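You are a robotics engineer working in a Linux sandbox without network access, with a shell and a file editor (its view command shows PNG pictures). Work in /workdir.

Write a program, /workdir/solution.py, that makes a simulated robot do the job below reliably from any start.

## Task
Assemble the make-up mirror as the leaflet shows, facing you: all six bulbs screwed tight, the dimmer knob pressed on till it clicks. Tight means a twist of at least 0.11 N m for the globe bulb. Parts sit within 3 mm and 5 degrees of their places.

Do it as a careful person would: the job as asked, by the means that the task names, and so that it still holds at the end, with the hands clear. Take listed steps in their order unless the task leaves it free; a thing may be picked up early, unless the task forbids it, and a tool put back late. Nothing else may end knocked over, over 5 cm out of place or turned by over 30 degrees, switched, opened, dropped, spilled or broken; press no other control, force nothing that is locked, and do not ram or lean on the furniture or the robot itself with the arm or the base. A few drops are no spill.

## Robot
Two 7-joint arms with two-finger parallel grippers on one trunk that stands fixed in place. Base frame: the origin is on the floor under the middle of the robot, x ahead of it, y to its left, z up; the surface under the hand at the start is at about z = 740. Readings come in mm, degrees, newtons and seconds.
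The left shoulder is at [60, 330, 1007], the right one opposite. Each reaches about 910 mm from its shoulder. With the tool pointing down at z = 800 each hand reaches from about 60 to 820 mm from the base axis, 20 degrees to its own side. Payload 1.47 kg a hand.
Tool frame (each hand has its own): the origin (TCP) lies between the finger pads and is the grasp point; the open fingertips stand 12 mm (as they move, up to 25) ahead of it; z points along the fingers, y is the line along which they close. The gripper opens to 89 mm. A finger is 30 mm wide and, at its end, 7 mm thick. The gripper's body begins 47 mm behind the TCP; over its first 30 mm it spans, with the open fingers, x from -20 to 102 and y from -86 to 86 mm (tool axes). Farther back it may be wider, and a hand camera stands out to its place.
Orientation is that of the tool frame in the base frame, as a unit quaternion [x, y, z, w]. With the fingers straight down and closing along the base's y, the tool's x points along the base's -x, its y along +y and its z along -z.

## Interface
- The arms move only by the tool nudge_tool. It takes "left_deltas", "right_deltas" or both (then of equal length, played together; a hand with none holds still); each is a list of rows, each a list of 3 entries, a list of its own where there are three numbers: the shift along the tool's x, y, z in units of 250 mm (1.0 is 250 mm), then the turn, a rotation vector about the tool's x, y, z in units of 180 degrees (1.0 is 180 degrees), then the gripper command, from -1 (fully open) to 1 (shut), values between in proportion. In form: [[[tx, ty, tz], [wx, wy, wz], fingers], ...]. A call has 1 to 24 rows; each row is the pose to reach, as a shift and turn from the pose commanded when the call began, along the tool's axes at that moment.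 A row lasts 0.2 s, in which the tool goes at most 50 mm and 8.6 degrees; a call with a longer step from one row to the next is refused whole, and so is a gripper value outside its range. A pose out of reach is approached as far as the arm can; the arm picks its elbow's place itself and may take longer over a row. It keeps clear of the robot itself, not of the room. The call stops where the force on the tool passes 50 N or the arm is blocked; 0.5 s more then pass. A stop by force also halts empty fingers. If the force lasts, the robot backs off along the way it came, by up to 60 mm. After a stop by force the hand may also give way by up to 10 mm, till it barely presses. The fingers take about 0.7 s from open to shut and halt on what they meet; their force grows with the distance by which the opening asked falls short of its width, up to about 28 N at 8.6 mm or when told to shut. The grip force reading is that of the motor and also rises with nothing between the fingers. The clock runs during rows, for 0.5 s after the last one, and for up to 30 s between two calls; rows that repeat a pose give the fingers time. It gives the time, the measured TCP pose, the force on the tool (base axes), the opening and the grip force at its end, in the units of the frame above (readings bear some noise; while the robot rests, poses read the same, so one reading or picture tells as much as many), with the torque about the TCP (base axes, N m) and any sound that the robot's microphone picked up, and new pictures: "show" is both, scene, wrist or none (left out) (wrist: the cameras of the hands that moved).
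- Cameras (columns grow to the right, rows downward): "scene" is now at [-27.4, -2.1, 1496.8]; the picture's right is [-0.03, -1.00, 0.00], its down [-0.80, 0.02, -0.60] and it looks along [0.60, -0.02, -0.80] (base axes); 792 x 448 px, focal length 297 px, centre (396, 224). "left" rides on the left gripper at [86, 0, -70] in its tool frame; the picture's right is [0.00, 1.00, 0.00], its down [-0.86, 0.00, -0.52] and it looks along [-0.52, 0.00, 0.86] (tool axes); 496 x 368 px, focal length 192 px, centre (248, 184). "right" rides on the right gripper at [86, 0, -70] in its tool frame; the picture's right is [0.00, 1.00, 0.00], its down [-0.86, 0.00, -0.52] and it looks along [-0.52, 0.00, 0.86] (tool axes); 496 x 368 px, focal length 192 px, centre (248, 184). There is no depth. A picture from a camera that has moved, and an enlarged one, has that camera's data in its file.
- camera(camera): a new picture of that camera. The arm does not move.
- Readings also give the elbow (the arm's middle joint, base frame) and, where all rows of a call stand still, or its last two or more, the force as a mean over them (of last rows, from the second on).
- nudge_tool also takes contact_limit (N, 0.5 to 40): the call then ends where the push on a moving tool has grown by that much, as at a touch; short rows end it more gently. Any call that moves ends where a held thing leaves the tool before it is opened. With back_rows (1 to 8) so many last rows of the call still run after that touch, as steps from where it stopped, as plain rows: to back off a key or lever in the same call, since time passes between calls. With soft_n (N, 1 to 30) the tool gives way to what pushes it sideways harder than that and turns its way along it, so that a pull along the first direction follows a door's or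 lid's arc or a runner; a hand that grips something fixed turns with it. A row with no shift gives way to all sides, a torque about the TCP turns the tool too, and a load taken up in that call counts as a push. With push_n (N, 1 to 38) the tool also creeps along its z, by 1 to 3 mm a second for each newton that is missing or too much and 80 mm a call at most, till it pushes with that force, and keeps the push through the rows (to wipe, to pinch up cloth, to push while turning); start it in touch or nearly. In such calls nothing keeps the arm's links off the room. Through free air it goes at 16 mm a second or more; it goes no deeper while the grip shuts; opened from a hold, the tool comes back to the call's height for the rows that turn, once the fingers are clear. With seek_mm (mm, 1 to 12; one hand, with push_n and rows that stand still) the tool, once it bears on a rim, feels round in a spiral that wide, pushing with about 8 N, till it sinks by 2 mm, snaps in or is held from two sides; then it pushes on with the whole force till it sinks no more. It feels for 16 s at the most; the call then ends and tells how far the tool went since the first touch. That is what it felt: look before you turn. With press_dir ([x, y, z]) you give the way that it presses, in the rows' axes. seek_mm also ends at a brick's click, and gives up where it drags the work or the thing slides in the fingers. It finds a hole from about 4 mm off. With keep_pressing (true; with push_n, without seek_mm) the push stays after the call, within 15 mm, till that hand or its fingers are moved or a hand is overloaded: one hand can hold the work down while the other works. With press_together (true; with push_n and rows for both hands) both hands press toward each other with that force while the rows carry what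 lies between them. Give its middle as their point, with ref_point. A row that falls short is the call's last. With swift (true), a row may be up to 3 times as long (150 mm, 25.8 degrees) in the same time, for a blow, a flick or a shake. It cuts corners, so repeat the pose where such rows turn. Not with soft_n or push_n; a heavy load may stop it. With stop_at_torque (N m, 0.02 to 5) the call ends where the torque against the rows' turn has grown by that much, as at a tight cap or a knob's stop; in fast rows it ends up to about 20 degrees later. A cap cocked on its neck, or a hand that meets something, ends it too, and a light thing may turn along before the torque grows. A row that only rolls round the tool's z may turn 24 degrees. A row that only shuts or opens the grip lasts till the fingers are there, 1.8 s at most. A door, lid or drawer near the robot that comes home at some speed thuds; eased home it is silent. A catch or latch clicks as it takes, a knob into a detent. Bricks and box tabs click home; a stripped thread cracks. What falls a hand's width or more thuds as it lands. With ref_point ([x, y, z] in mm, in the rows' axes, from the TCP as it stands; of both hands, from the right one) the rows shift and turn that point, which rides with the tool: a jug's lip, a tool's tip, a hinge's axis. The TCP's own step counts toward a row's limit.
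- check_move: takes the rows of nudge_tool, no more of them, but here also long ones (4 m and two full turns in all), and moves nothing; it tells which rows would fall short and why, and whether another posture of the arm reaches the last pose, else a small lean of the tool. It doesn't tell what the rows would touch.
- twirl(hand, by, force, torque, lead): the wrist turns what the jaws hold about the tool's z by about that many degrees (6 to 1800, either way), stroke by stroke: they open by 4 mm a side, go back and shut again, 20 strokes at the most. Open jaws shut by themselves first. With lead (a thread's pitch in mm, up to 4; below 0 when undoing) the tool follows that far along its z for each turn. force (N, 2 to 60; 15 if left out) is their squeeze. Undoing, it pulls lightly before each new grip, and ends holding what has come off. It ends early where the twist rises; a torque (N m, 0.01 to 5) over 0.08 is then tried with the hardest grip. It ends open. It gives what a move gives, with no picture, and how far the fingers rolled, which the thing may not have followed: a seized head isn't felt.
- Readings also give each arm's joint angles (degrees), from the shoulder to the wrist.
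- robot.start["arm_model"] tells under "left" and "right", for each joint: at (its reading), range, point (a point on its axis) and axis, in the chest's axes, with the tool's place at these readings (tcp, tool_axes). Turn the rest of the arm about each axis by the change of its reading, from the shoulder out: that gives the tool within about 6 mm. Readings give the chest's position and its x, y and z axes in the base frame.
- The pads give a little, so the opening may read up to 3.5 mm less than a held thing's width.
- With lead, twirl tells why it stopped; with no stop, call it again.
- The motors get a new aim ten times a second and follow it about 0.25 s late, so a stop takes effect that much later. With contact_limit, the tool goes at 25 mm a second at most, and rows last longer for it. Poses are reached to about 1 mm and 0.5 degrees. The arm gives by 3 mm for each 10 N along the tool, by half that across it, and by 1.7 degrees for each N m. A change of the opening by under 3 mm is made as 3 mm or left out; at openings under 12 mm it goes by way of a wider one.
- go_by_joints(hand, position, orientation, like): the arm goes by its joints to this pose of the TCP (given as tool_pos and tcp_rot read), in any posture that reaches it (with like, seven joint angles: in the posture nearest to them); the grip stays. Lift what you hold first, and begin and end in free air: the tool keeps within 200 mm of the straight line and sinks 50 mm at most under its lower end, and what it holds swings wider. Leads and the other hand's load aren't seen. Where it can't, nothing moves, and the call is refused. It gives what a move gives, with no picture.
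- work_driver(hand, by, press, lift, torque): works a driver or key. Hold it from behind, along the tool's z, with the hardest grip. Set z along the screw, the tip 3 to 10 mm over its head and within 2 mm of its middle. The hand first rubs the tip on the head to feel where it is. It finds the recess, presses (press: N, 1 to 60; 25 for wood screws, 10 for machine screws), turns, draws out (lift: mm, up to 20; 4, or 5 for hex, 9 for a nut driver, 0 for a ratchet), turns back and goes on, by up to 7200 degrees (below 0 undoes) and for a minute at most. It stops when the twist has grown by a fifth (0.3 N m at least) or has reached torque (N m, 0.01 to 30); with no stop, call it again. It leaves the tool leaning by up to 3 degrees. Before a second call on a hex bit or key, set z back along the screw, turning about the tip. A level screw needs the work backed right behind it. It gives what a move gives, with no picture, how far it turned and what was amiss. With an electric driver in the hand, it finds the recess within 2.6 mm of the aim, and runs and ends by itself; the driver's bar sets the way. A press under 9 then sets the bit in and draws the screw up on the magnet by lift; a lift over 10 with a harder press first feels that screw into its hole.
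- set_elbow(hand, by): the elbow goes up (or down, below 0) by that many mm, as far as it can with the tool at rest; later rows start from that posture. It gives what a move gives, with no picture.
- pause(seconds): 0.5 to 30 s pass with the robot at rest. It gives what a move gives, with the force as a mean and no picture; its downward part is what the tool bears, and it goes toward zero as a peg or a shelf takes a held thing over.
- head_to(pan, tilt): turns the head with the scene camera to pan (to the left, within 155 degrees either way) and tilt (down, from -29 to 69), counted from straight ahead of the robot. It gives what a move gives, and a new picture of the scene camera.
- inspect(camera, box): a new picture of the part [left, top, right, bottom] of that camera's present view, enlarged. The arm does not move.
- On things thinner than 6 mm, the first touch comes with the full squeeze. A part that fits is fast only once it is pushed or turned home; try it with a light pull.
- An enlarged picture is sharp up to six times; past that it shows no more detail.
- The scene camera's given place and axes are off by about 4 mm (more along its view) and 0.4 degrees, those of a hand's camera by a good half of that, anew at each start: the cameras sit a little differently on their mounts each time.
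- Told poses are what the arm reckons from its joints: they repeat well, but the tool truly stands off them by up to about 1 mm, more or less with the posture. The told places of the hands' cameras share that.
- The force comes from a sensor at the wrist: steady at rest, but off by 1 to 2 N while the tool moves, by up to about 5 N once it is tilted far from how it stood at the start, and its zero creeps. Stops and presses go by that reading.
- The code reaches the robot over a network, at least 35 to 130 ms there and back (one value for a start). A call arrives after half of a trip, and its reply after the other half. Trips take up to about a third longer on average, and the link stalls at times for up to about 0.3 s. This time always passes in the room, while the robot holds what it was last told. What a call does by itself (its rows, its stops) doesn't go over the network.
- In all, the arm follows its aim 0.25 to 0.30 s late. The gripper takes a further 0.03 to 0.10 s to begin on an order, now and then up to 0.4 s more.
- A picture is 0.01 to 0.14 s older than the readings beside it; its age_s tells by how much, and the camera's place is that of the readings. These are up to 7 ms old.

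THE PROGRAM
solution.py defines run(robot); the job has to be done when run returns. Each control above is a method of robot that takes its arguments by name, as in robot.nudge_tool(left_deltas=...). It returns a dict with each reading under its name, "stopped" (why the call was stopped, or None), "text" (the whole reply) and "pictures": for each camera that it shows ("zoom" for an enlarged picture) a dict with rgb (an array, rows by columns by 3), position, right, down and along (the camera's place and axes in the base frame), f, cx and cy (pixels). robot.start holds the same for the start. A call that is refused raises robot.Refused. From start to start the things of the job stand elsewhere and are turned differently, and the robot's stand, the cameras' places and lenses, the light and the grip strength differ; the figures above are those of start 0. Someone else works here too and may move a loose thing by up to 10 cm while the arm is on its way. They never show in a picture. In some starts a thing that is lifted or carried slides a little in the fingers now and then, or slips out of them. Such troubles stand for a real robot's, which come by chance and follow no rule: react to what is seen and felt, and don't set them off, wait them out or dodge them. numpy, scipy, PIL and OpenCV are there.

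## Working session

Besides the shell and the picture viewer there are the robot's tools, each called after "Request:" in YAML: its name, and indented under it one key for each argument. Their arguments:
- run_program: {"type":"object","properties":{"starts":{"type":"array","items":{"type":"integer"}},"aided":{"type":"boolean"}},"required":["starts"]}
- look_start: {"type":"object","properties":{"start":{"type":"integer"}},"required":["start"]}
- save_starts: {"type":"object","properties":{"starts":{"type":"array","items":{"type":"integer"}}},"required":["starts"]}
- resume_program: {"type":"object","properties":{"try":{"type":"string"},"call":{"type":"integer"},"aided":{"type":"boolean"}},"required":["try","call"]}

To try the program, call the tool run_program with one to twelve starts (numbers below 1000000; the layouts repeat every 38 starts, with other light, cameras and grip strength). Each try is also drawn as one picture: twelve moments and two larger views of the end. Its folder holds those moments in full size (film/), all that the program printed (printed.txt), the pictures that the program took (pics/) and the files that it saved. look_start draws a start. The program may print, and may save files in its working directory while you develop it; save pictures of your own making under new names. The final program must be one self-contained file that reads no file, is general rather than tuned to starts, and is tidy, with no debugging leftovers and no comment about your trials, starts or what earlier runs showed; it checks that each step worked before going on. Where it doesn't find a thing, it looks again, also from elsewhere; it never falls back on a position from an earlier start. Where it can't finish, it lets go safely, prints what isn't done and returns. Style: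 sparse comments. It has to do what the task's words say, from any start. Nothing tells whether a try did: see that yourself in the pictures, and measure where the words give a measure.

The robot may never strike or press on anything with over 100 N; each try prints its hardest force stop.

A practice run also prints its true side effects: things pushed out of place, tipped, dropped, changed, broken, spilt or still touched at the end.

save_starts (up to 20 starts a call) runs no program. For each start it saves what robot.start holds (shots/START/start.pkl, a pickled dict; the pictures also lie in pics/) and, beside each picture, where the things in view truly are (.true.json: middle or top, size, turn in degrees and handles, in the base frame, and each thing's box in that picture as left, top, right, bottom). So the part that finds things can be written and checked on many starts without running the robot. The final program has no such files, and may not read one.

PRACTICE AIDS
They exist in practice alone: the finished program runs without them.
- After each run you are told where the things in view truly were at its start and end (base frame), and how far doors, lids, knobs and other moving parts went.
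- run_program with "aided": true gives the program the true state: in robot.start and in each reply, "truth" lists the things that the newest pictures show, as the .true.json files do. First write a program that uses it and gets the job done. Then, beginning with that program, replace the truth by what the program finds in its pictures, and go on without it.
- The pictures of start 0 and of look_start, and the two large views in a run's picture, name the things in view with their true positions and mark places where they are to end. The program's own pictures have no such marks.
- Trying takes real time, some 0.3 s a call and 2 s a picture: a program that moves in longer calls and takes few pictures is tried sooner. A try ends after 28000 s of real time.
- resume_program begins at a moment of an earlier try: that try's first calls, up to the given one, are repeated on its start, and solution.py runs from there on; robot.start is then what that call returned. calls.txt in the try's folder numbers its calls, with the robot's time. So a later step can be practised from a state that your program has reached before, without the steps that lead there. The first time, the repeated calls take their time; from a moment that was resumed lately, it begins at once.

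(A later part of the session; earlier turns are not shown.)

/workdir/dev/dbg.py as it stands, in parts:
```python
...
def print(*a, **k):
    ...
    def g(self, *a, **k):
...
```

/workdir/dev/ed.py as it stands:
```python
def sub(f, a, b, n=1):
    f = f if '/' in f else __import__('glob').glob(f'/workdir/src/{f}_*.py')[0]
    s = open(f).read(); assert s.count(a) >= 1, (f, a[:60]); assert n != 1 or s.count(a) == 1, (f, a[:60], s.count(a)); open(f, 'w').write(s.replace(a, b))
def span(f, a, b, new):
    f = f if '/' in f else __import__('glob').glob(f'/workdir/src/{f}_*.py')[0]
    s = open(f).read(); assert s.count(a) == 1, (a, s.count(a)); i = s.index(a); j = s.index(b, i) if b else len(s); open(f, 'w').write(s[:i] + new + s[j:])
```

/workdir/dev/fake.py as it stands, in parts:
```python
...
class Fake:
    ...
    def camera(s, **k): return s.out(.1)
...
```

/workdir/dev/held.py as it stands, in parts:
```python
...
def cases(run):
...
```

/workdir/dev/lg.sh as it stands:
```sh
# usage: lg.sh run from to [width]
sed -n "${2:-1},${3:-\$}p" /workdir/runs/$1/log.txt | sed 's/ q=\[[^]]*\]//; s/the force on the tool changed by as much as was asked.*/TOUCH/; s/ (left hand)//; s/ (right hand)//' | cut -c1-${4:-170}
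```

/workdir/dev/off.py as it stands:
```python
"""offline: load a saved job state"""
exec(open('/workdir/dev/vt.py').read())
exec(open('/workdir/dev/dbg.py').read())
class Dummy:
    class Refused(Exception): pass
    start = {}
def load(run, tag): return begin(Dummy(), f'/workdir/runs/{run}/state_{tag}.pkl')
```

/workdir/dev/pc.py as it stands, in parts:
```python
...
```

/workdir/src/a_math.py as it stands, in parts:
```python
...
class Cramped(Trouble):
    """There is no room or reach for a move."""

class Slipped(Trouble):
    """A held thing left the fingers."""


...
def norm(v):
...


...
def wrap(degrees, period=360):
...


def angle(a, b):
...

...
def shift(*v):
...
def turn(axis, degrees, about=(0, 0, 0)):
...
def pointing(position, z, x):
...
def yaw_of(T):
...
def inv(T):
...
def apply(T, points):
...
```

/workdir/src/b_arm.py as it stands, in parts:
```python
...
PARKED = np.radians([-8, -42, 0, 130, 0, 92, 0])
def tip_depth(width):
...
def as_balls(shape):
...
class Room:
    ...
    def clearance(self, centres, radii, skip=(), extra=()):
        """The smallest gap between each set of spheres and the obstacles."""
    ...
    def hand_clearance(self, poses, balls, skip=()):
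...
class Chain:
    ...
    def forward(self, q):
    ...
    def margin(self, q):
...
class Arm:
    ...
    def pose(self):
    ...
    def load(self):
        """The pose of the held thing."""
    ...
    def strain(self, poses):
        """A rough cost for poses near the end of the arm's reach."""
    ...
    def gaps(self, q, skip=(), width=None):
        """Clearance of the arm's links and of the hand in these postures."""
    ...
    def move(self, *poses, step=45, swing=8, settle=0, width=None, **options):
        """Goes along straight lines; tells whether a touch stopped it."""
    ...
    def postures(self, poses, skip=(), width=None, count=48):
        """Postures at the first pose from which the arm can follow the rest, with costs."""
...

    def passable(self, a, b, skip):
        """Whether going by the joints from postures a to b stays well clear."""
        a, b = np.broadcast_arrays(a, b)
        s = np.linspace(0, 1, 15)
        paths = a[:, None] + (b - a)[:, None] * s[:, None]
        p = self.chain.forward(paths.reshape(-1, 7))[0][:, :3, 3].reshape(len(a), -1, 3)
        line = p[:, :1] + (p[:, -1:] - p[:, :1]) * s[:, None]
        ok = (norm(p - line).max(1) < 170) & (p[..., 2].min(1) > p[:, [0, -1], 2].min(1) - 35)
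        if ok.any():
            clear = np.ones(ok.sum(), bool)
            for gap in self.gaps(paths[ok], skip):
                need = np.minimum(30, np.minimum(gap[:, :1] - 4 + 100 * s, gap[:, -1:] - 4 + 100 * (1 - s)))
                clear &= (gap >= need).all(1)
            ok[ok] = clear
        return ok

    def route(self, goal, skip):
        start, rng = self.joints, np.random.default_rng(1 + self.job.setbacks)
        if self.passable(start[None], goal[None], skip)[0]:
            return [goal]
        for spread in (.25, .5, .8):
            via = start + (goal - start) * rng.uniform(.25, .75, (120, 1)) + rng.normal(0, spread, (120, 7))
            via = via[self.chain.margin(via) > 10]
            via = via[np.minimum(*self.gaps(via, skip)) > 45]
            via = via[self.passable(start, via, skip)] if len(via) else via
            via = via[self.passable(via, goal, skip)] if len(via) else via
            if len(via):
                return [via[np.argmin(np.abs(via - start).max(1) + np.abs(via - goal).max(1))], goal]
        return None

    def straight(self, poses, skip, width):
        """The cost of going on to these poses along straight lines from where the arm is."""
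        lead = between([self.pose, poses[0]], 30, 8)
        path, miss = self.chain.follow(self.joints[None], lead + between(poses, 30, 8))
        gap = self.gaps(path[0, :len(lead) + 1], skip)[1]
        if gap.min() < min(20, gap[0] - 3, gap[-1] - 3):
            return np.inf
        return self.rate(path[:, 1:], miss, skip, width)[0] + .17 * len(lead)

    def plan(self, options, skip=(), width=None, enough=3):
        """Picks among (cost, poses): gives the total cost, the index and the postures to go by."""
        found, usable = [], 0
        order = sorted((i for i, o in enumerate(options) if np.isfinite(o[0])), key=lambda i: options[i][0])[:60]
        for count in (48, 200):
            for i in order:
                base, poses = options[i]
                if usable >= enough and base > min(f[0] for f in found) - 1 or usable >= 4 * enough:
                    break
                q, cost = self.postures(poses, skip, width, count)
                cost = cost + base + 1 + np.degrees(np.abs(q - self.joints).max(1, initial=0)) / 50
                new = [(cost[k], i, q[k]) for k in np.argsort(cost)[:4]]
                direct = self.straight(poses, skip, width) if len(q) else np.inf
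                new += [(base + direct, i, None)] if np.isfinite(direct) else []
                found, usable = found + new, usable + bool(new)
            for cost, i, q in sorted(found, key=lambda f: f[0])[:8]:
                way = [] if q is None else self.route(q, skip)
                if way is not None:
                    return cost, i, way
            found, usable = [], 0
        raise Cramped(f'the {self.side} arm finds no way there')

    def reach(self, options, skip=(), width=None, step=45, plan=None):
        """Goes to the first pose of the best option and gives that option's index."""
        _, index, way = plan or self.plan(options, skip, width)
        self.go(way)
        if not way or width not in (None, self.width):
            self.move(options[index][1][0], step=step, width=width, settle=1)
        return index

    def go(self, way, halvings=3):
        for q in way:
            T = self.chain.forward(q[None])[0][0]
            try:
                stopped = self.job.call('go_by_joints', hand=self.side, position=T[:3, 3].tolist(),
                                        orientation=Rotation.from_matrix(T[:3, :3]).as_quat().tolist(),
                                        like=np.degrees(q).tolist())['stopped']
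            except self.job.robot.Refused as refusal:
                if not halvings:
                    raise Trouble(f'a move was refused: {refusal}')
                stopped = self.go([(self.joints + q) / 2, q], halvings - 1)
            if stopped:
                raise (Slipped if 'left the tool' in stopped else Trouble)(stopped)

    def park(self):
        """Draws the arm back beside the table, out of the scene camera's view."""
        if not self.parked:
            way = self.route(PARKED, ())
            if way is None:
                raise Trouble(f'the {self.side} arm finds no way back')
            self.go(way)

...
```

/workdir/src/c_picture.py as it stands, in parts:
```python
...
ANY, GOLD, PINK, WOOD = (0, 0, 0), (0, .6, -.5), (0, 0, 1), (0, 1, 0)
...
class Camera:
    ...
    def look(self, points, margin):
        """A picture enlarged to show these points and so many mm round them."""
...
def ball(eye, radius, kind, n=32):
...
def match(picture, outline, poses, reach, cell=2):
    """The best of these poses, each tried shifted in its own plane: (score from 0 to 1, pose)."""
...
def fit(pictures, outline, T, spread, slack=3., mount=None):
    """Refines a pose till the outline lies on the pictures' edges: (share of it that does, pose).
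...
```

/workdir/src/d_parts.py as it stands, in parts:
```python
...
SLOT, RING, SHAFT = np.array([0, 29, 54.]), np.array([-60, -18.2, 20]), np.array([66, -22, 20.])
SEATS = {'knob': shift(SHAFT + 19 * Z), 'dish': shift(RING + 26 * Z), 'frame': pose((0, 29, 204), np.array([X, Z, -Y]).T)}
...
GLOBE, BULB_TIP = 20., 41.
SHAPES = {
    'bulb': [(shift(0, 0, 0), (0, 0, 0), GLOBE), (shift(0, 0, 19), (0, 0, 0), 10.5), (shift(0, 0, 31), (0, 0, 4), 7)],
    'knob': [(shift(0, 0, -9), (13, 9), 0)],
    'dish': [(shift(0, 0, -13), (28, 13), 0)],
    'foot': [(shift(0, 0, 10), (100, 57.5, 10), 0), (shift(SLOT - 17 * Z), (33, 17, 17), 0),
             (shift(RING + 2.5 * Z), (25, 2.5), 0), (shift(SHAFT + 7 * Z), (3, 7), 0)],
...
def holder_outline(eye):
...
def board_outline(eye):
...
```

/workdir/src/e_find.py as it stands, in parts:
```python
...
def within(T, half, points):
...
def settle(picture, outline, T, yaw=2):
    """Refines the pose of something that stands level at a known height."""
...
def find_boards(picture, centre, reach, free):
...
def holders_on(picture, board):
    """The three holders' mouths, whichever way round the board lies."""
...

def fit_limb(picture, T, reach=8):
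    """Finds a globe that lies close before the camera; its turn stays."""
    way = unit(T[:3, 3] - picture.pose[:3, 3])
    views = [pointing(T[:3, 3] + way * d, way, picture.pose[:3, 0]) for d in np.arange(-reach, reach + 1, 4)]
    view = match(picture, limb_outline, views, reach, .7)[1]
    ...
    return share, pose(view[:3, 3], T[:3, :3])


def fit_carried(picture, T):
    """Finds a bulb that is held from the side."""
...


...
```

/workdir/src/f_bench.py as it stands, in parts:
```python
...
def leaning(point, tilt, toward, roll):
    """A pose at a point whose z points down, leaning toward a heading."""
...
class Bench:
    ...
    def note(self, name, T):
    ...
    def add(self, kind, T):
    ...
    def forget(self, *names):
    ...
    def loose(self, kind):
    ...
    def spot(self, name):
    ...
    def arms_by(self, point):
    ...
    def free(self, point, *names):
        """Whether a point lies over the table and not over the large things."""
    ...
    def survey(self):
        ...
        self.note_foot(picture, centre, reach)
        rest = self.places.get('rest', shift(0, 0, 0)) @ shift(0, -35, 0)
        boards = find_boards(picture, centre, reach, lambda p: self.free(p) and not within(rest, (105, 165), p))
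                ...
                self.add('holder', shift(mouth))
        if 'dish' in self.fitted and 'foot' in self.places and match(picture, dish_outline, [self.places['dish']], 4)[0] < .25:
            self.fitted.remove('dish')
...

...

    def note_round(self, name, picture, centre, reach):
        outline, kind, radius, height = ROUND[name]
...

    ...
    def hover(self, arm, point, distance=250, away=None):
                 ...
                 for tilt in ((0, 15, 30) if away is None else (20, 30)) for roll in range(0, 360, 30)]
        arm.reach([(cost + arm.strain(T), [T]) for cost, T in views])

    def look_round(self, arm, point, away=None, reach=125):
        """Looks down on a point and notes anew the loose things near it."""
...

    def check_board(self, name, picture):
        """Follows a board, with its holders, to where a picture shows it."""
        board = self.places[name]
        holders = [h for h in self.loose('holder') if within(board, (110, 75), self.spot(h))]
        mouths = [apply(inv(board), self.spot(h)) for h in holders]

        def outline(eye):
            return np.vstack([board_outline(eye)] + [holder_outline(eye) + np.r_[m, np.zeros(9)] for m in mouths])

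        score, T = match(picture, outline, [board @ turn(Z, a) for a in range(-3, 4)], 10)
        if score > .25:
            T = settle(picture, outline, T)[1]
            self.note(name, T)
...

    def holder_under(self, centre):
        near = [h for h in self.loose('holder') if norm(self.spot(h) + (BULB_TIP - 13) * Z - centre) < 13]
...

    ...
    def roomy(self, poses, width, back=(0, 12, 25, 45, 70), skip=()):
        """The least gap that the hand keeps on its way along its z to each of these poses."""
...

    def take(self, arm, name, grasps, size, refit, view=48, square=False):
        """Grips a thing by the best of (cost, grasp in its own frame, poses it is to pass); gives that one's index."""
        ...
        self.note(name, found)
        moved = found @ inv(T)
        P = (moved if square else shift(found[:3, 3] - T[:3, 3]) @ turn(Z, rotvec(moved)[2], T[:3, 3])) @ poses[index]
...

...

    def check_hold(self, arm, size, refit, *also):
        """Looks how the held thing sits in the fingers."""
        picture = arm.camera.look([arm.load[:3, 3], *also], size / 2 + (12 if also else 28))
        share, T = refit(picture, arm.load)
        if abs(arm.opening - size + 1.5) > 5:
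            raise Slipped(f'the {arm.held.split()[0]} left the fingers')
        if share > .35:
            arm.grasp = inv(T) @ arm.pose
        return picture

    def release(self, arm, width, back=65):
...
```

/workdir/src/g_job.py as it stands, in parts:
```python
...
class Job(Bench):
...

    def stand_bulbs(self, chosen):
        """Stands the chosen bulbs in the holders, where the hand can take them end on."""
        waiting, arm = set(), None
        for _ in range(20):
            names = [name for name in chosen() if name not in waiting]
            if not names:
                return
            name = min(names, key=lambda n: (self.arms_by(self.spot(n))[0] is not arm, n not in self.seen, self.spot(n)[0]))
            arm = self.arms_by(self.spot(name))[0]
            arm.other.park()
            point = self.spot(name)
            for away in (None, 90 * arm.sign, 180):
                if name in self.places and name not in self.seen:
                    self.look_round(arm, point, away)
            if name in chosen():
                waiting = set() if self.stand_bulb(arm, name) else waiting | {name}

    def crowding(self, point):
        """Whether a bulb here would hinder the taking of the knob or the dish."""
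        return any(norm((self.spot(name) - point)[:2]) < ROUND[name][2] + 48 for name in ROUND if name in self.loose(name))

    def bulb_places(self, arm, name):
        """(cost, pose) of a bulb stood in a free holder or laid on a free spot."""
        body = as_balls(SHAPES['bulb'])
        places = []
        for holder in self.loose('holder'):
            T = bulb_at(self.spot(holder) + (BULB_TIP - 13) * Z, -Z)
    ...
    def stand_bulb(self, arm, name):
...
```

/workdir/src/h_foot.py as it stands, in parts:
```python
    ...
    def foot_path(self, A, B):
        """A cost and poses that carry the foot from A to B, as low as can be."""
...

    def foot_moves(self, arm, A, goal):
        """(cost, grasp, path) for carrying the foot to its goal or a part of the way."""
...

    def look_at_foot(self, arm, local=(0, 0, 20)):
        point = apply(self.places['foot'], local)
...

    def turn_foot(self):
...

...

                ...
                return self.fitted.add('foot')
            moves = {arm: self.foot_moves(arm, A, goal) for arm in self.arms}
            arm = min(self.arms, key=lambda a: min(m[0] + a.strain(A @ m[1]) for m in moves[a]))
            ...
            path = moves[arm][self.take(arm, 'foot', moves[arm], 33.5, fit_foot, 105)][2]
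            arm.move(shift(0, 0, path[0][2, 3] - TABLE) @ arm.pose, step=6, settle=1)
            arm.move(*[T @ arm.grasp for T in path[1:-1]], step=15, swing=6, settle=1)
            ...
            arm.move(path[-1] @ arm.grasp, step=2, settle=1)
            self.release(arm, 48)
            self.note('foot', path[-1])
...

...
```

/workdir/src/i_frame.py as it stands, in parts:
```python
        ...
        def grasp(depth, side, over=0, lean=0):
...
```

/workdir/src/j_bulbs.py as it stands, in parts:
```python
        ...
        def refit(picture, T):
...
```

View /workdir/v/b.png

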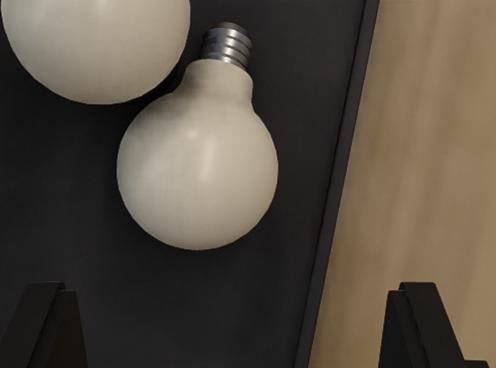

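```bash
cd /workdir && cp -r src /tmp/src_029 && cat > /tmp/p2.py <<'E'
exec(open('/workdir/dev/ed.py').read())
span('b', '    def passable(self, a, b, skip):', '    def straight(', '''    def passable(self, a, b, skip):
        """Whether going by the joints from postures a to b stays well clear."""
        s = np.linspace(0, 1, int(np.clip(np.abs(b - a).max() / .12, 8, 30)))
        paths = a[:, None] + (b - a)[:, None] * s[:, None]
        p = self.chain.forward(paths.reshape(-1, 7))[0][:, :3, 3].reshape(len(a), -1, 3)
        line = p[:, :1] + (p[:, -1:] - p[:, :1]) * s[:, None]
        ok = (norm(p - line).max(1) < 170) & (p[..., 2].min(1) > p[:, [0, -1], 2].min(1) - 35)
        if ok.any():
            gone = norm(np.diff(p[ok], axis=1, prepend=p[ok, :1])).cumsum(1) / 4
            clear = np.ones(ok.sum(), bool)
            for gap in self.gaps(paths[ok], skip):
                need = np.minimum(30, np.minimum(gap[:, :1] + gone, gap[:, -1:] + gone[:, -1:] - gone) - 4)
                clear &= (gap >= need).all(1)
            ok[ok] = clear
        return ok

    def route(self, goals, costs, skip=()):
        """Grows two trees of free moves till they meet: gives the cost, the goal's index and the postures to go by."""
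        def seconds(a, b):
            return 1 + np.degrees(np.abs(a - b).max(-1)) / 50

        rng = np.random.default_rng(1 + self.job.setbacks)
        trees, tried = ([(0, 0, [self.joints])], [(c, i, [q]) for i, (c, q) in enumerate(zip(costs, goals))]), set()
        for _ in range(9):
            tips = [np.array([way[-1] for _, _, way in tree]) for tree in trees]
            total = np.add.outer(*[[c for c, _, _ in tree] for tree in trees]) + seconds(tips[0][:, None], tips[1])
            pairs = [p for p in zip(*np.unravel_index(np.argsort(total, None), total.shape)) if p not in tried][:60]
            tried.update(pairs)
            for a, b in (np.transpose(pairs[n:n + 12]) for n in range(0, len(pairs), 12)):
                for k in np.flatnonzero(self.passable(tips[0][a], tips[1][b], skip)):
                    return total[a[k], b[k]], trees[1][b[k]][1], trees[0][a[k]][2][1:] + trees[1][b[k]][2][::-1]
            for tree, own, others in zip(trees, tips, tips[::-1]):
                parents, aims = rng.integers(len(own), size=150), others[rng.integers(len(others), size=150)]
                q = own[parents] + (aims - own[parents]) * rng.uniform(0, .6, (150, 1))
                q += rng.normal(0, 1, q.shape) * rng.choice([.12, .25, .5], (150, 1))
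                gap = np.where(self.chain.margin(q) > 6, np.minimum(*self.gaps(q, skip)), 0)
                keep = np.flatnonzero(gap > 45)[:40]
                for k in keep[self.passable(own[parents[keep]], q[keep], skip)][:16] if len(keep) else ():
                    cost, index, way = tree[parents[k]]
                    tree.append((cost + seconds(way[-1], q[k]), index, way + [q[k]]))
        return np.inf, 0, None

''')
span('b', '    def plan(self, options', '    def go(self, way', '''    def plan(self, options, skip=(), width=None, enough=3):
        """Picks among (cost, poses): gives the index and the postures to go by, none for straight lines."""
        order = sorted((i for i, o in enumerate(options) if np.isfinite(o[0])), key=lambda i: options[i][0])[:60]
        for count in (48, 200):
            goals, choice, usable = [], (np.inf, 0, []), 0
            for i in order:
                base, poses = options[i]
                if usable >= enough and base > min(choice[0], *(g[0] + 2 for g in goals)) - 1 or usable >= 4 * enough:
                    break
                q, cost = self.postures(poses, skip, width, count)
                if len(q):
                    cost, far = base + cost, np.degrees(np.abs(q - self.joints).max(1)) / 50
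                    goals += [(cost[k], i, q[k], far[k]) for k in np.argsort(cost + far)[:4]]
                    choice, usable = min(choice, (base + self.straight(poses, skip, width), i, [])), usable + 1
            goals = sorted((g for g in goals if g[0] + g[3] + 1 < choice[0]), key=lambda g: g[0] + g[3])[:8]
            if goals:
                cost, k, way = self.route([g[2] for g in goals], [g[0] for g in goals], skip)
                choice = (cost, goals[k][1], way) if cost < choice[0] else choice
            if np.isfinite(choice[0]):
                return choice[1:]
        raise Cramped(f'the {self.side} arm finds no way there')

    def reach(self, options, skip=(), width=None, step=45):
        """Goes to the first pose of the best option and gives that option's index."""
        index, way = self.plan(options, skip, width)
        self.go(way)
        if not way or width not in (None, self.width):
            self.move(options[index][1][0], step=step, width=width, settle=1)
        return index

''')
sub('b', "way = self.route(PARKED, ())", "way = self.route([PARKED], [0])[2]")

span('e', 'def fit_limb(picture', 'def fit_carried', '''def fit_limb(picture, T, reach=12):
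    """Finds a globe that lies close before the camera; its turn stays."""
    view = pointing(T[:3, 3], T[:3, 3] - picture.pose[:3, 3], picture.pose[:3, 0])
    axis = T[:3, 2] @ view[:3, :3]

    def outline(eye):
        rows = ball(eye, GLOBE, ANY, 64)
        return rows[rows[:, 6:9] @ axis < .75]

    guesses = [view] + [match(picture, outline, [view @ shift(0, 0, d)], reach, .7)[1] for d in range(-reach, reach + 1, 3)]
    share, view = max((fit([picture], outline, guess, (2, 2, 4, 0, 0, 0), 1.2) for guess in guesses),
                      key=lambda f: f[0] - .012 * norm(f[1][:3, 3] - T[:3, 3]))
    return share, pose(view[:3, 3], T[:3, :3])


''')
E
python3 /tmp/p2.py; cat > dev/u5.py <<'E'
exec(open('/workdir/dev/held.py').read())
C = cases('029_start1') + cases('029_start2')
for c in C:
    row = f"{c['run'][-2:]} {c['call']:4d} {c['side'][0]} {'E' if c['end'] else 's'} prior {apply(inv(c['P']), c['B'][:3, 3])}"
    t = time.time(); s, T = fit_limb(c['p'], c['B']); row += f" | {s:.2f} {apply(inv(c['P']), T[:3, 3]).round(1)} {time.time() - t:.2f}s"
    s, T = (fit_held if c['end'] else fit_carried)(c['p'], c['B']); row += f" | {s:.2f} {apply(inv(c['P']), T[:3, 3]).round(1)} turn {angle(T[:3, 2], c['B'][:3, 2]):.1f}"
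    print(row)
E
python3 dev/u5.py
```

```text
t1  101 r s prior [ 0.6 -0.6 14.5] | 0.92 [ 1.5  0.1 15.3] 0.21s | 0.92 [ 1.6  0.  15.3] turn 0.7
t1  104 r s prior [ 0.6 -0.6 14.5] | 0.94 [ 1.3  0.1 15.4] 0.19s | 0.94 [ 1.4  0.1 15.5] turn 1.8
t1  120 r s prior [ 0.5 -0.3 13.6] | 0.86 [ 0.9  0.1 14.1] 0.20s | 0.86 [ 1.1  0.1 14.1] turn 1.5
t1  123 r s prior [ 0.5 -0.3 13.6] | 0.92 [ 0.6  0.1 14.3] 0.19s | 0.92 [ 0.7  0.1 14.3] turn 2.0
t1  138 l s prior [-0.6  0.1 14.5] | 0.90 [-0.4  0.7 15.8] 0.19s | 0.90 [-0.4  0.7 15.8] turn 1.1
t1  141 l s prior [-0.6  0.1 14.5] | 0.96 [-0.7  0.6 16. ] 0.18s | 0.96 [-0.7  0.6 16. ] turn 1.5
t1  155 l s prior [ 0.   0.8 14.9] | 0.73 [-0.1  0.4 15.6] 0.22s | 0.73 [-0.1  0.4 15.6] turn 1.7
t1  158 l s prior [ 0.   0.8 14.9] | 0.70 [ 0.   0.6 14.9] 0.21s | 0.70 [ 0.   0.6 14.9] turn 0.5
t1  170 l s prior [-0.1 -0.1 14.7] | 0.90 [ 0.8  0.7 15.1] 0.19s | 0.90 [ 1.   0.6 15.1] turn 5.0
t1  172 l s prior [-0.1 -0.1 14.7] | 0.90 [ 0.7  0.6 15.4] 0.19s | 0.90 [ 0.8  0.6 15.4] turn 6.0
t1  189 l s prior [-0.2 -0.  14. ] | 0.90 [ 0.4  0.8 14.2] 0.20s | 0.90 [ 0.4  0.8 14.2] turn 2.7
t1  191 l s prior [-0.2  0.  14. ] | 0.92 [ 0.4  0.8 14.1] 0.20s | 0.92 [ 0.4  0.8 14.1] turn 2.6
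t1  205 l s prior [ 0.7 -0.5 14.6] | 0.90 [ 1.1  0.6 15.3] 0.20s | 0.90 [ 1.2  0.7 15.3] turn 1.5
t1  207 l s prior [ 0.7 -0.5 14.6] | 0.60 [ 1.4  0.7 15.2] 0.19s | 0.60 [ 1.5  0.7 15.3] turn 2.2
t1  221 l s prior [ 0.1 -0.7 13.9] | 0.71 [ 0.6  0.8 14.1] 0.19s | 0.71 [ 0.7  0.8 14.1] turn 3.3
t1  223 l s prior [ 0.1 -0.7 13.9] | 0.79 [ 0.5  0.8 14.1] 0.20s | 0.79 [ 0.5  0.8 14.1] turn 3.0
t1  237 l s prior [-0.7 -0.1 14.1] | 0.81 [-0.2  0.9 14.1] 0.20s | 0.81 [-0.2  0.8 14.1] turn 3.6
t1  239 l s prior [-0.7 -0.1 14.1] | 0.92 [-0.5  0.8 14.3] 0.19s | 0.92 [-0.4  0.8 14.3] turn 3.4
t1  253 l s prior [ 0.6  0.6 13. ] | 0.81 [ 0.9  0.9 13.6] 0.19s | 0.81 [ 1.   0.9 13.6] turn 3.6
t1  255 l s prior [ 0.6  0.6 13. ] | 0.83 [ 0.7  0.8 13.7] 0.20s | 0.83 [ 0.8  0.8 13.7] turn 3.3
t1  271 l s prior [-0.8  0.3 14.4] | 0.92 [-0.3  0.6 14.9] 0.19s | 0.92 [-0.2  0.6 14.9] turn 2.2
t1  273 l s prior [-0.8  0.3 14.4] | 0.83 [-0.1  0.7 15. ] 0.19s | 0.83 [-0.1  0.6 15. ] turn 2.7
t1  287 l s prior [-0.2  0.3 14.4] | 0.77 [-0.6  0.7 15.9] 0.23s | 0.77 [-0.6  0.7 15.9] turn 0.4
t1  289 l s prior [-0.2  0.3 14.4] | 0.81 [-0.7  0.7 15.8] 0.22s | 0.81 [-0.7  0.7 15.8] turn 0.2
t1  303 l s prior [ 0.4  0.3 14.4] | 0.85 [ 1.3  0.9 14.6] 0.25s | 0.85 [ 1.4  0.9 14.6] turn 3.0
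t1  305 l s prior [ 0.4  0.3 14.4] | 0.90 [ 1.1  0.8 14.6] 0.21s | 0.90 [ 1.1  0.8 14.6] turn 2.4
t1  319 l s prior [-0.8  0.2 14. ] | 0.85 [-0.1  0.9 14.2] 0.20s | 0.85 [-0.1  0.9 14.2] turn 3.0
t1  321 l s prior [-0.8  0.2 14. ] | 0.92 [-0.3  0.8 14.2] 0.22s | 0.92 [-0.3  0.8 14.2] turn 2.5
t1  335 l s prior [-0.   0.2 14. ] | 0.88 [ 0.6  0.9 14.2] 0.20s | 0.88 [ 0.6  0.8 14.2] turn 3.3
t1  337 l s prior [ 0.   0.2 14. ] | 0.83 [ 0.4  0.8 14.3] 0.21s | 0.83 [ 0.4  0.8 14.3] turn 3.1
t1  351 l s prior [-1.   0.3 13.7] | 0.90 [-0.3  0.9 14.6] 0.20s | 0.90 [-0.2  0.8 14.6] turn 3.3
t1  353 l s prior [-1.   0.3 13.7] | 0.88 [-0.4  0.8 14.7] 0.20s | 0.88 [-0.4  0.8 14.7] turn 3.3
t1  367 l s prior [-0.4  0.  14.5] | 0.94 [-1.2  0.7 15.1] 0.20s | 0.94 [-1.1  0.7 15.1] turn 2.1
t1  369 l s prior [-0.4  0.  14.5] | 0.87 [-1.1  0.7 15.3] 0.20s | 0.87 [-1.1  0.7 15.3] turn 2.5
t1  383 l s prior [-0.4  0.4 14.7] | 0.90 [-0.3  0.8 15.1] 0.20s | 0.90 [-0.3  0.8 15.1] turn 2.4
t1  385 l s prior [-0.4  0.4 14.7] | 0.96 [-0.3  0.8 15.1] 0.20s | 0.96 [-0.3  0.8 15.1] turn 2.4
t1  431 l E prior [-0.3  0.2  7.3] | 0.85 [-0.5  0.6  7.2] 0.23s | 0.93 [-0.3  0.7  7.1] turn 0.5
t1  436 l E prior [-0.3  0.2  7.3] | 0.90 [-0.5  0.7  6.4] 0.23s | 0.90 [-0.3  0.7  6.3] turn 0.3
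t1  494 l E prior [ 0.3 -0.1  7.8] | 0.88 [0.4 0.6 8.2] 0.24s | 0.78 [0.4 0.6 8.2] turn 2.4
t1  498 l E prior [ 0.3 -0.1  7.8] | 0.86 [0.5 0.6 8.3] 0.24s | 0.88 [0.5 0.6 8.4] turn 1.9
t1  553 r E prior [-0.5  0.3  8.9] | 0.86 [-0.2  0.1  9.2] 0.25s | 0.93 [-0.1  0.1  9.2] turn 0.2
t1  557 r E prior [-0.5  0.3  8.9] | 0.94 [-0.3  0.1  9.2] 0.24s | 0.90 [-0.2  0.1  9.1] turn 0.7
t1  625 l s prior [ 0.2  0.4 13.8] | 0.88 [ 0.4  0.7 14.6] 0.20s | 0.88 [ 0.5  0.7 14.6] turn 4.2
t1  627 l s prior [ 0.2  0.4 13.8] | 0.96 [ 0.6  0.7 14.5] 0.20s | 0.96 [ 0.7  0.7 14.5] turn 5.1
t1  642 l s prior [ 0.6 -0.1 14.1] | 0.94 [ 1.6  0.7 15. ] 0.20s | 0.94 [ 1.6  0.7 15. ] turn 1.0
t1  665 l s prior [-0.4  0.3 13.2] | 0.86 [-1.2  0.7 13.8] 0.23s | 0.86 [-1.2  0.7 13.8] turn 0.0
t1  669 l s prior [-0.4  0.3 13.2] | 0.86 [9.7 0.7 8.6] 0.23s | 0.86 [9.8 0.7 8.6] turn 0.0
t2  103 r s prior [ 0.2 -0.1 13.9] | 0.98 [ 0.  -0.1 14.4] 0.21s | 0.98 [ 0.2 -0.1 14.4] turn 2.0
t2  106 r s prior [ 0.2 -0.1 13.9] | 0.88 [-0.1 -0.2 14.4] 0.19s | 0.88 [ 0.  -0.2 14.5] turn 2.6
t2  133 l s prior [-0.8 -0.  14.2] | 0.82 [-0.7  0.3 14.7] 0.28s | 0.82 [-0.6  0.3 14.7] turn 1.0
t2  135 l s prior [-0.8  0.  14.2] | 0.92 [-1.   0.3 14.9] 0.29s | 0.92 [-1.   0.3 14.9] turn 4.6
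t2  149 l s prior [-0.1  1.1 13.4] | 0.92 [ 1.   0.4 14.1] 0.29s | 0.92 [ 1.1  0.4 14. ] turn 1.4
t2  151 l s prior [-0.1  1.1 13.4] | 0.96 [ 0.7  0.3 14.3] 0.26s | 0.96 [ 0.7  0.4 14.3] turn 2.8
t2  165 l s prior [ 0.3 -0.4 13.6] | 0.92 [-0.1  0.3 14.1] 0.31s | 0.92 [-0.1  0.3 14.1] turn 0.0
t2  168 l s prior [ 0.3 -0.4 13.6] | 0.89 [ 0.4  0.3 13.6] 0.34s | 0.89 [ 0.4  0.3 13.7] turn 0.0
t2  216 l E prior [-0.  -0.1  8.2] | 0.84 [0.6 0.3 8.1] 0.26s | 0.89 [0.6 0.3 8.2] turn 0.5
t2  223 l E prior [ 0.  -0.1  8.2] | 0.84 [0.5 0.3 8.3] 0.24s | 0.93 [0.6 0.3 8.3] turn 0.3
t2  283 l E prior [0.  0.2 7.9] | 0.88 [0.6 0.4 8. ] 0.32s | 0.93 [0.6 0.4 8. ] turn 3.6
t2  287 l E prior [0.  0.2 7.9] | 0.89 [0.5 0.4 8.2] 0.26s | 0.90 [0.6 0.4 8.1] turn 3.2
t2  338 r E prior [-0.5  0.2  9. ] | 0.86 [-0.2 -0.1  9.4] 0.24s | 0.90 [-0.2 -0.1  9.4] turn 0.7
t2  363 r E prior [-0.6 -0.6  7.9] | 0.84 [ 0.1 -0.1  8. ] 0.23s | 0.89 [ 0.2 -0.2  8. ] turn 1.7
t2  367 r E prior [-0.6 -0.6  7.9] | 0.97 [-0.1 -0.2  8.3] 0.25s | 0.94 [-0.1 -0.2  8.2] turn 1.7
t2  426 r E prior [-0.9 -0.5  8.6] | 0.97 [-0.8 -0.1  8.8] 0.25s | 0.94 [-0.8 -0.1  8.8] turn 1.2
t2  431 r E prior [-0.9 -0.5  8.6] | 0.88 [-0.6 -0.1  8.8] 0.36s | 0.93 [-0.5 -0.2  8.7] turn 1.0
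t2  476 l E prior [0.1 0.  7.8] | 0.88 [0.5 0.3 8. ] 0.25s | 0.91 [0.6 0.3 7.9] turn 1.2
t2  480 l E prior [0.1 0.  7.8] | 0.89 [0.5 0.3 7.9] 0.25s | 0.90 [0.5 0.3 8. ] turn 1.4
t2  525 r s prior [-0.3  0.4 13.8] | 0.86 [ 0.3 -0.1 14.4] 0.20s | 0.86 [ 0.4 -0.1 14.4] turn 2.7
t2  527 r s prior [-0.3  0.4 13.8] | 1.00 [ 0.2 -0.1 14.8] 0.20s | 1.00 [ 0.2 -0.1 14.8] turn 2.5
t2  540 r E prior [-0.   0.3  8.3] | 0.80 [-0.  -0.1  8.4] 0.25s | 0.78 [ 0.1 -0.1  8.4] turn 0.2
t2  544 r E prior [0.  0.3 8.3] | 0.88 [ 0.7 -0.1  8.1] 0.25s | 0.93 [ 0.6 -0.1  8.2] turn 0.4
```

```bash
cd /workdir && cat > /tmp/p3.py <<'E'
exec(open('/workdir/dev/ed.py').read())
# boards keep their holders from one survey to the next
span('f', "        rest = self.places.get('rest'", "        if 'dish' in self.fitted and", '''        self.forget(*self.loose('bulb'))
        self.note_boards(picture, centre, reach)
''')
sub('f', '''    def note_round(self, name, picture''', '''    def note_boards(self, picture, centre, reach):
        rest = self.places.get('rest', shift(0, 0, 0)) @ shift(0, -35, 0)
        for _, T in find_boards(picture, centre, reach, lambda p: self.free(p) and not within(rest, (105, 165), p)):
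            known = [name for name in self.loose('board') if norm(self.spot(name) - T[:3, 3]) < 150]
            if known:
                self.move_board(known[0], T @ turn(Z, 180 * (T[:3, 0] @ self.places[known[0]][:3, 0] < 0)))
            elif len(self.loose('board')) < 2:
                self.add('board', T)
                for mouth in holders_on(picture, T):
                    self.add('holder', shift(mouth))

    def holders_of(self, board):
        """A board's holders, with their places on it."""
        T = self.places[board]
        return {name: apply(inv(T), self.spot(name)) for name in self.loose('holder') if within(T, (110, 75), self.spot(name))}

    def move_board(self, board, T):
        for name, mouth in self.holders_of(board).items():
            self.note(name, shift(apply(T, mouth)))
        self.note(board, T)

    def note_round(self, name, picture''')
span('f', "    def check_board(self", "    def holder_under", '''    def check_board(self, name, picture):
        """Follows a board, with its holders, to where a picture shows it."""
        mouths = self.holders_of(name).values()

        def outline(eye):
            return np.vstack([board_outline(eye)] + [holder_outline(eye - m) + np.r_[m, np.zeros(9)] for m in mouths])

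        score, T = match(picture, outline, [self.places[name] @ turn(Z, a) for a in range(-3, 4)], 10)
        if score > .25:
            self.move_board(name, settle(picture, outline, T)[1])

''')
sub('f', "arm.reach([(cost + arm.strain(T), [T]) for cost, T in views])", "arm.reach([(cost + arm.strain(T), [T]) for cost, T in views], width=89)")
span('f', "    def take(self, arm", "        moved = found @ inv(T)", '''    def hidden(self, arm, poses, name):
        """Whether something stands between a thing and the hand's camera in each of these poses."""
        eyes = (poses @ arm.camera.offset)[:, :3, 3]
        sights = self.spot(name) + (eyes - self.spot(name))[:, None] * np.linspace(.1, .6, 9)[:, None]
        return self.room.clearance(sights, 0, (name, 'table', *self.loose('board'), *self.loose('holder'), *self.fitted & set(SEATS))) < 9

    def take(self, arm, name, grasps, size, refit, view=48, square=False):
        """Grips a thing by the best of (cost, grasp in its own frame, poses it is to pass); gives that one's index."""
        width, T = size + 11, self.places[name]
        poses = T @ np.array([grasp[1] for grasp in grasps])
        gaps, blind = self.roomy(poses, width), self.hidden(arm, poses @ shift(0, 0, -70), name)
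        costs = arm.strain(poses) + np.where(gaps > .5, np.maximum(0, 4 - gaps), np.inf) + 5 * blind
        index = arm.reach([(c + cost, [P @ shift(0, 0, -70), P] + [S @ G for S in then or [shift(0, 0, 55) @ T]])
                           for c, P, (cost, G, then) in zip(costs, poses, grasps)], width=width)
        share, found = refit(arm.camera.look(T[:3, 3], view), T)
        if blind[index] and share < .6:
            found = T
        elif share < .45 or norm(found[:3, 3] - T[:3, 3]) > 14:
            self.seen.discard(name)
            raise Moved(f'the {name.split()[0]} is not where it was')
        self.note(name, found)
''')
sub('a', '''class Slipped(Trouble):''', '''class Moved(Trouble):
    """A thing is not where it was seen."""


class Slipped(Trouble):''')
sub('f', '''        if share > .35:
            arm.grasp = inv(T) @ arm.pose
        return picture
''', '''        if share > .45:
            arm.grasp = inv(T) @ arm.pose
        if share > .7 and arm.held.startswith('bulb'):
            self.centre(arm)

    def centre(self, arm):
        """Trims the camera's mount by a held globe, which lies midway between the fingers."""
        off = .7 * np.clip(inv(arm.grasp)[1, 3], -1, 1)
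        arm.camera.mount = arm.camera.mount + off * np.array([-1.62, 0, 0, 0, .31, 0])
        arm.grasp = arm.grasp @ shift(0, off, 0)
''')
sub('f', '''    def check_hold(self, arm, size, refit, *also):
        """Looks how the held thing sits in the fingers."""
        picture = arm.camera.look([arm.load[:3, 3], *also], size / 2 + (12 if also else 28))
        share, T = refit(picture, arm.load)
''', '''    def check_hold(self, arm, size, refit):
        """Looks how the held thing sits in the fingers."""
        share, T = refit(arm.camera.look(arm.load[:3, 3], size / 2 + 28), arm.load)
''')

# the foot may be taken across its block or by the block's ends
span('h', "    def foot_moves(self", "    def look_at_foot", '''    def foot_paths(self, A, goal):
        """(cost, path) for carrying the foot to its goal or a part of the way."""
        body, swing = as_balls(SHAPES['foot']), wrap(yaw_of(goal) - yaw_of(A))
        ends = [(0, goal)]
        for share in (.7, .5, .3, 0):
            stops = np.array([shift(x, y, 0) @ goal @ turn(Z, (share - 1) * swing) for x in range(0, 91, 10) for y in range(-60, 61, 20)])
            stops = stops[self.room.hand_clearance(stops, body, ('foot', 'table', *self.fitted)) > 10]
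            ends += [(15 + abs(swing) * (1 - share) / 8, B) for B in stops[np.argsort(norm(stops[:, :3, 3] - goal[:3, 3]))[:1]]
                     if abs(swing) * share > 15 or norm(B[:3, 3] - A[:3, 3]) > 30]
        return [(base + cost, path) for base, B in ends for cost, path in [self.foot_path(A, B)]]

    def take_foot(self, goal):
        """Grips the foot's block, across it or by its ends; gives the arm and the way to carry it."""
        A, tries = self.places['foot'], []
        paths = self.foot_paths(A, goal)
        for size, across, base in ((33.5, 0, 0), (65.5, 90, 6)):
            grasps = [(base + tilt / 15, leaning(SLOT - (15 - tilt / 9) * Z, tilt, across + toward, roll) @ shift(0, 0, 12 - tip_depth(size)))
                      for tilt in (0, 12, 24, 36, 46) for toward in (0, 180)[:2 if tilt else 1] for roll in (0, 180)]
            tries += [(arm, size, [(c + cost + arm.strain(np.array(path) @ G).max(), G, path) for c, G in grasps for cost, path in paths])
                      for arm in self.arms]
        for arm, size, moves in sorted(tries, key=lambda t: min(cost + t[0].strain(A @ G) for cost, G, _ in t[2])):
            arm.other.park()
            try:
                return arm, moves[self.take(arm, 'foot', moves, size, fit_foot, 105)][2]
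            except Cramped:
                continue
        raise Cramped('the foot is out of reach')

''')
sub('h', "@ shift(0, 0, 12 - tip_depth(size)))", "@ shift(0, 0, 12 - tip_depth(size)))")
span('h', "            moves = {arm: self.foot_moves", "            arm.move(shift(0, 0, path[0][2, 3]", '''            arm, path = self.take_foot(goal)
''')
sub('h', "self.release(arm, 48)", "self.release(arm, arm.opening + 14)")

# standing the bulbs
span('g', "    def stand_bulbs(self, chosen):", "    def crowding(", '''    def stand_bulbs(self, chosen):
        """Stands the chosen bulbs in the holders, where the hand can take them end on."""
        waiting, arm = set(), None
        for _ in range(16):
            names = [name for name in chosen() if name not in waiting]
            if not names:
                return
            name = min(names, key=lambda n: (self.arms_by(self.spot(n))[0] is not arm, n not in self.seen, self.spot(n)[0]))
            arm = self.arms_by(self.spot(name))[0]
            arm.other.park()
            point = self.spot(name)
            try:
                for away in (None, 90 * arm.sign, 180):
                    if name in self.places and name not in self.seen:
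                        self.look_round(arm, point, away)
                if name in chosen():
                    self.stand_bulb(arm, name)
                    waiting = set()
            except Moved:
                continue
            except Cramped:
                if arm.held:
                    raise
                waiting.add(name)

''')
E
python3 /tmp/p3.py; grep -n "tip_depth(size)" src/h_foot.py
```

```text
47:            grasps = [(base + tilt / 15, leaning(SLOT - (15 - tilt / 9) * Z, tilt, across + toward, roll) @ shift(0, 0, 12 - tip_depth(size)))
105:        grasps = [(tilt / 6 - depth / 3, leaning(-depth * Z, tilt, toward, roll) @ shift(0, 0, -tip_depth(size) - tilt / 4))
```

```bash
cd /workdir && sh dev/lg.sh 029_start1 117 262 150 | grep -v '^#' ; python3 - <<'E'
exec(open('/workdir/dev/off.py').read())
job = load('029_start1', 'c422')
for n, T in job.places.items(): print(n, T[:3,3], T[:3,2], n in job.seen)
E
```

```text
>> fit_frame
>> stand_bulb right bulb 25
>> take right bulb 25
   grasp [0.6 -0.6 14.5] axis [0.78 -0.00 0.63] tool [0.62 0.25 -0.75]
>> check_hold right
   grasp [0.8 -0.6 15.0] axis [0.78 -0.01 0.63]
    bulb 25 at [413.1 -366.0 815.9] err [-0.9 -0.0 -0.1] yaw -68.3/119.0 tilt 93.3/93 (#101)
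>> check_hold right
   grasp [1.4 0.6 14.9] axis [0.80 -0.01 0.60]
    bulb 25 at [578.0 -376.7 838.2] err [0.0 0.3 1.2] yaw 153.5/-106.0 tilt 2.1/0 (#104)
>> stand_bulb right bulb 24
>> look_round right
    bulb 24 at [491.7 -368.2 766.8] err [-0.3 -2.2 -0.2] yaw -20.4/146.0 tilt 90.3/88 (#113)
    bulb 25 at [579.2 -375.0 778.7] err [0.2 0.0 0.7] yaw -26.6/-107.0 tilt 0.0/0 (#113)
    bulb 28 at [621.8 -347.7 764.8] err [-0.2 -0.7 0.8] yaw -21.2/71.0 tilt 71.9/70 (#113)
>> stand_bulb right bulb 28
>> take right bulb 28
   grasp [0.5 -0.3 13.6] axis [0.72 -0.42 0.55] tool [0.09 0.23 -0.97]
>> check_hold right
   grasp [0.5 -0.5 14.0] axis [0.70 -0.44 0.56]
    bulb 28 at [621.5 -347.6 820.9] err [-0.5 -0.6 -0.1] yaw -20.0/66.0 tilt 70.8/71 (#120)
>> check_hold right
   grasp [0.9 -0.1 13.6] axis [0.73 -0.44 0.53]
    bulb 28 at [540.7 124.3 838.8] err [-0.3 -0.7 -0.2] yaw 93.3/-177.0 tilt 2.1/0 (#123)
>> stand_bulb right bulb 24
>> stand_bulb left bulb 27
>> take left bulb 27
   grasp [-0.6 0.1 14.5] axis [0.80 -0.00 0.60] tool [0.20 -0.17 -0.97]
>> check_hold left
   grasp [-4.1 1.6 18.5] axis [0.76 -0.02 0.65]
    bulb 27 at [478.7 161.8 814.1] err [-2.3 -0.2 -4.9] yaw -122.4/24.0 tilt 64.7/70 (#138)
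>> check_hold left
   grasp [-0.6 0.2 15.8] axis [0.78 -0.02 0.63]
    bulb 27 at [479.3 129.9 838.6] err [2.3 -3.1 1.6] yaw 33.3/144.0 tilt 1.6/5 (#141)
>> stand_bulb left bulb 26
>> take left bulb 26
   grasp [0.0 0.8 14.9] axis [0.97 -0.26 -0.03] tool [-0.13 0.21 -0.97]
>> check_hold left
   grasp [-0.2 0.2 15.9] axis [0.96 -0.26 -0.01]
    bulb 26 at [597.0 87.6 821.0] err [2.0 -0.4 -2.0] yaw 122.8/81.0 tilt 90.5/96 (#155)
>> check_hold left
   grasp [-0.0 0.9 14.8] axis [0.97 -0.25 -0.00]
    bulb 26 at [445.9 320.0 818.5] err [-0.1 1.0 -0.5] yaw -147.2/-111.0 tilt 68.5/72 (#158)
>> stand_bulb left bulb 23
>> take left bulb 23
   grasp [-0.1 -0.1 14.7] axis [0.64 -0.00 0.77] tool [0.48 0.11 -0.87]
>> check_hold left
   grasp [0.4 0.4 14.5] axis [0.69 -0.03 0.72]
    bulb 23 at [663.3 189.0 819.9] err [0.3 -1.0 0.9] yaw -72.4/-72.0 tilt 73.2/71 (#170)
>> check_hold left
   grasp [2.5 -0.4 15.8] axis [0.63 -0.01 0.78]
    bulb 23 at [600.1 121.3 835.7] err [1.1 -1.7 -0.3] yaw -26.2/-25.0 tilt 4.8/2 (#172)
>> look_round left
    bulb 26 at [449.0 322.8 756.7] err [0.0 0.8 0.7] yaw -143.4/-87.0 tilt 69.9/69 (#181)
>> stand_bulb left bulb 26
>> take left bulb 26
   grasp [-0.2 0.0 14.0] axis [0.93 0.10 0.35] tool [0.22 0.14 -0.97]
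>> check_hold left
   grasp [-0.1 0.8 14.0] axis [0.95 0.09 0.31]
    bulb 26 at [449.3 321.2 811.4] err [0.3 0.2 0.4] yaw -143.7/-85.0 tilt 71.6/69 (#189)
>> check_hold left
   grasp [-0.3 1.0 13.9] axis [0.95 0.09 0.31]
    bulb 26 at [446.6 320.9 818.1] err [-0.4 -0.1 0.1] yaw -123.1/-28.0 tilt 69.0/67 (#191)
>> look_round left
leaflet [788.34 184.21 740.  ] [0. 0. 1.] False
rest [414.36 -88.53 780.98] [-0. -0.  1.] False
board 15 [ 530.67 -400.87  747.66] [ 0. -0.  1.] False
holder 16 [ 458.39 -364.82  760.66] [0. 0. 1.] False
holder 17 [ 518.19 -369.74  760.66] [0. 0. 1.] False
holder 18 [ 577.98 -374.66  760.66] [0. 0. 1.] False
board 19 [556.91 153.71 747.96] [ 0. -0.  1.] False
holder 20 [480.69 126.94 760.97] [0. 0. 1.] False
holder 21 [540.64 124.38 760.97] [0. 0. 1.] False
holder 22 [600.58 121.81 760.96] [0. 0. 1.] False
foot [590.24 -72.22 739.5 ] [-0.  0.  1.] False
bulb 24 [ 487.92 -378.21  766.71] [0.35 0.94 0.01] True
knob [ 568.43 -138.28  778.5 ] [-0.  0.  1.] False
dish [573.06 -12.69 785.96] [-0.   -0.01  1.  ] False
bulb 25 [ 579.21 -374.97  789.43] [-0. -0. -1.] True
bulb 28 [540.64 124.38 788.97] [ 0.  0. -1.] True
bulb 27 [480.69 126.94 788.97] [ 0.  0. -1.] True
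bulb 23 [600.58 121.81 788.96] [ 0.  0. -1.] True
bulb 26 [438.34 328.21 760.5 ] [ 0.93  0.   -0.36] False
frame [619.55 -71.75 944.17] [-1.   -0.   -0.01] False
```

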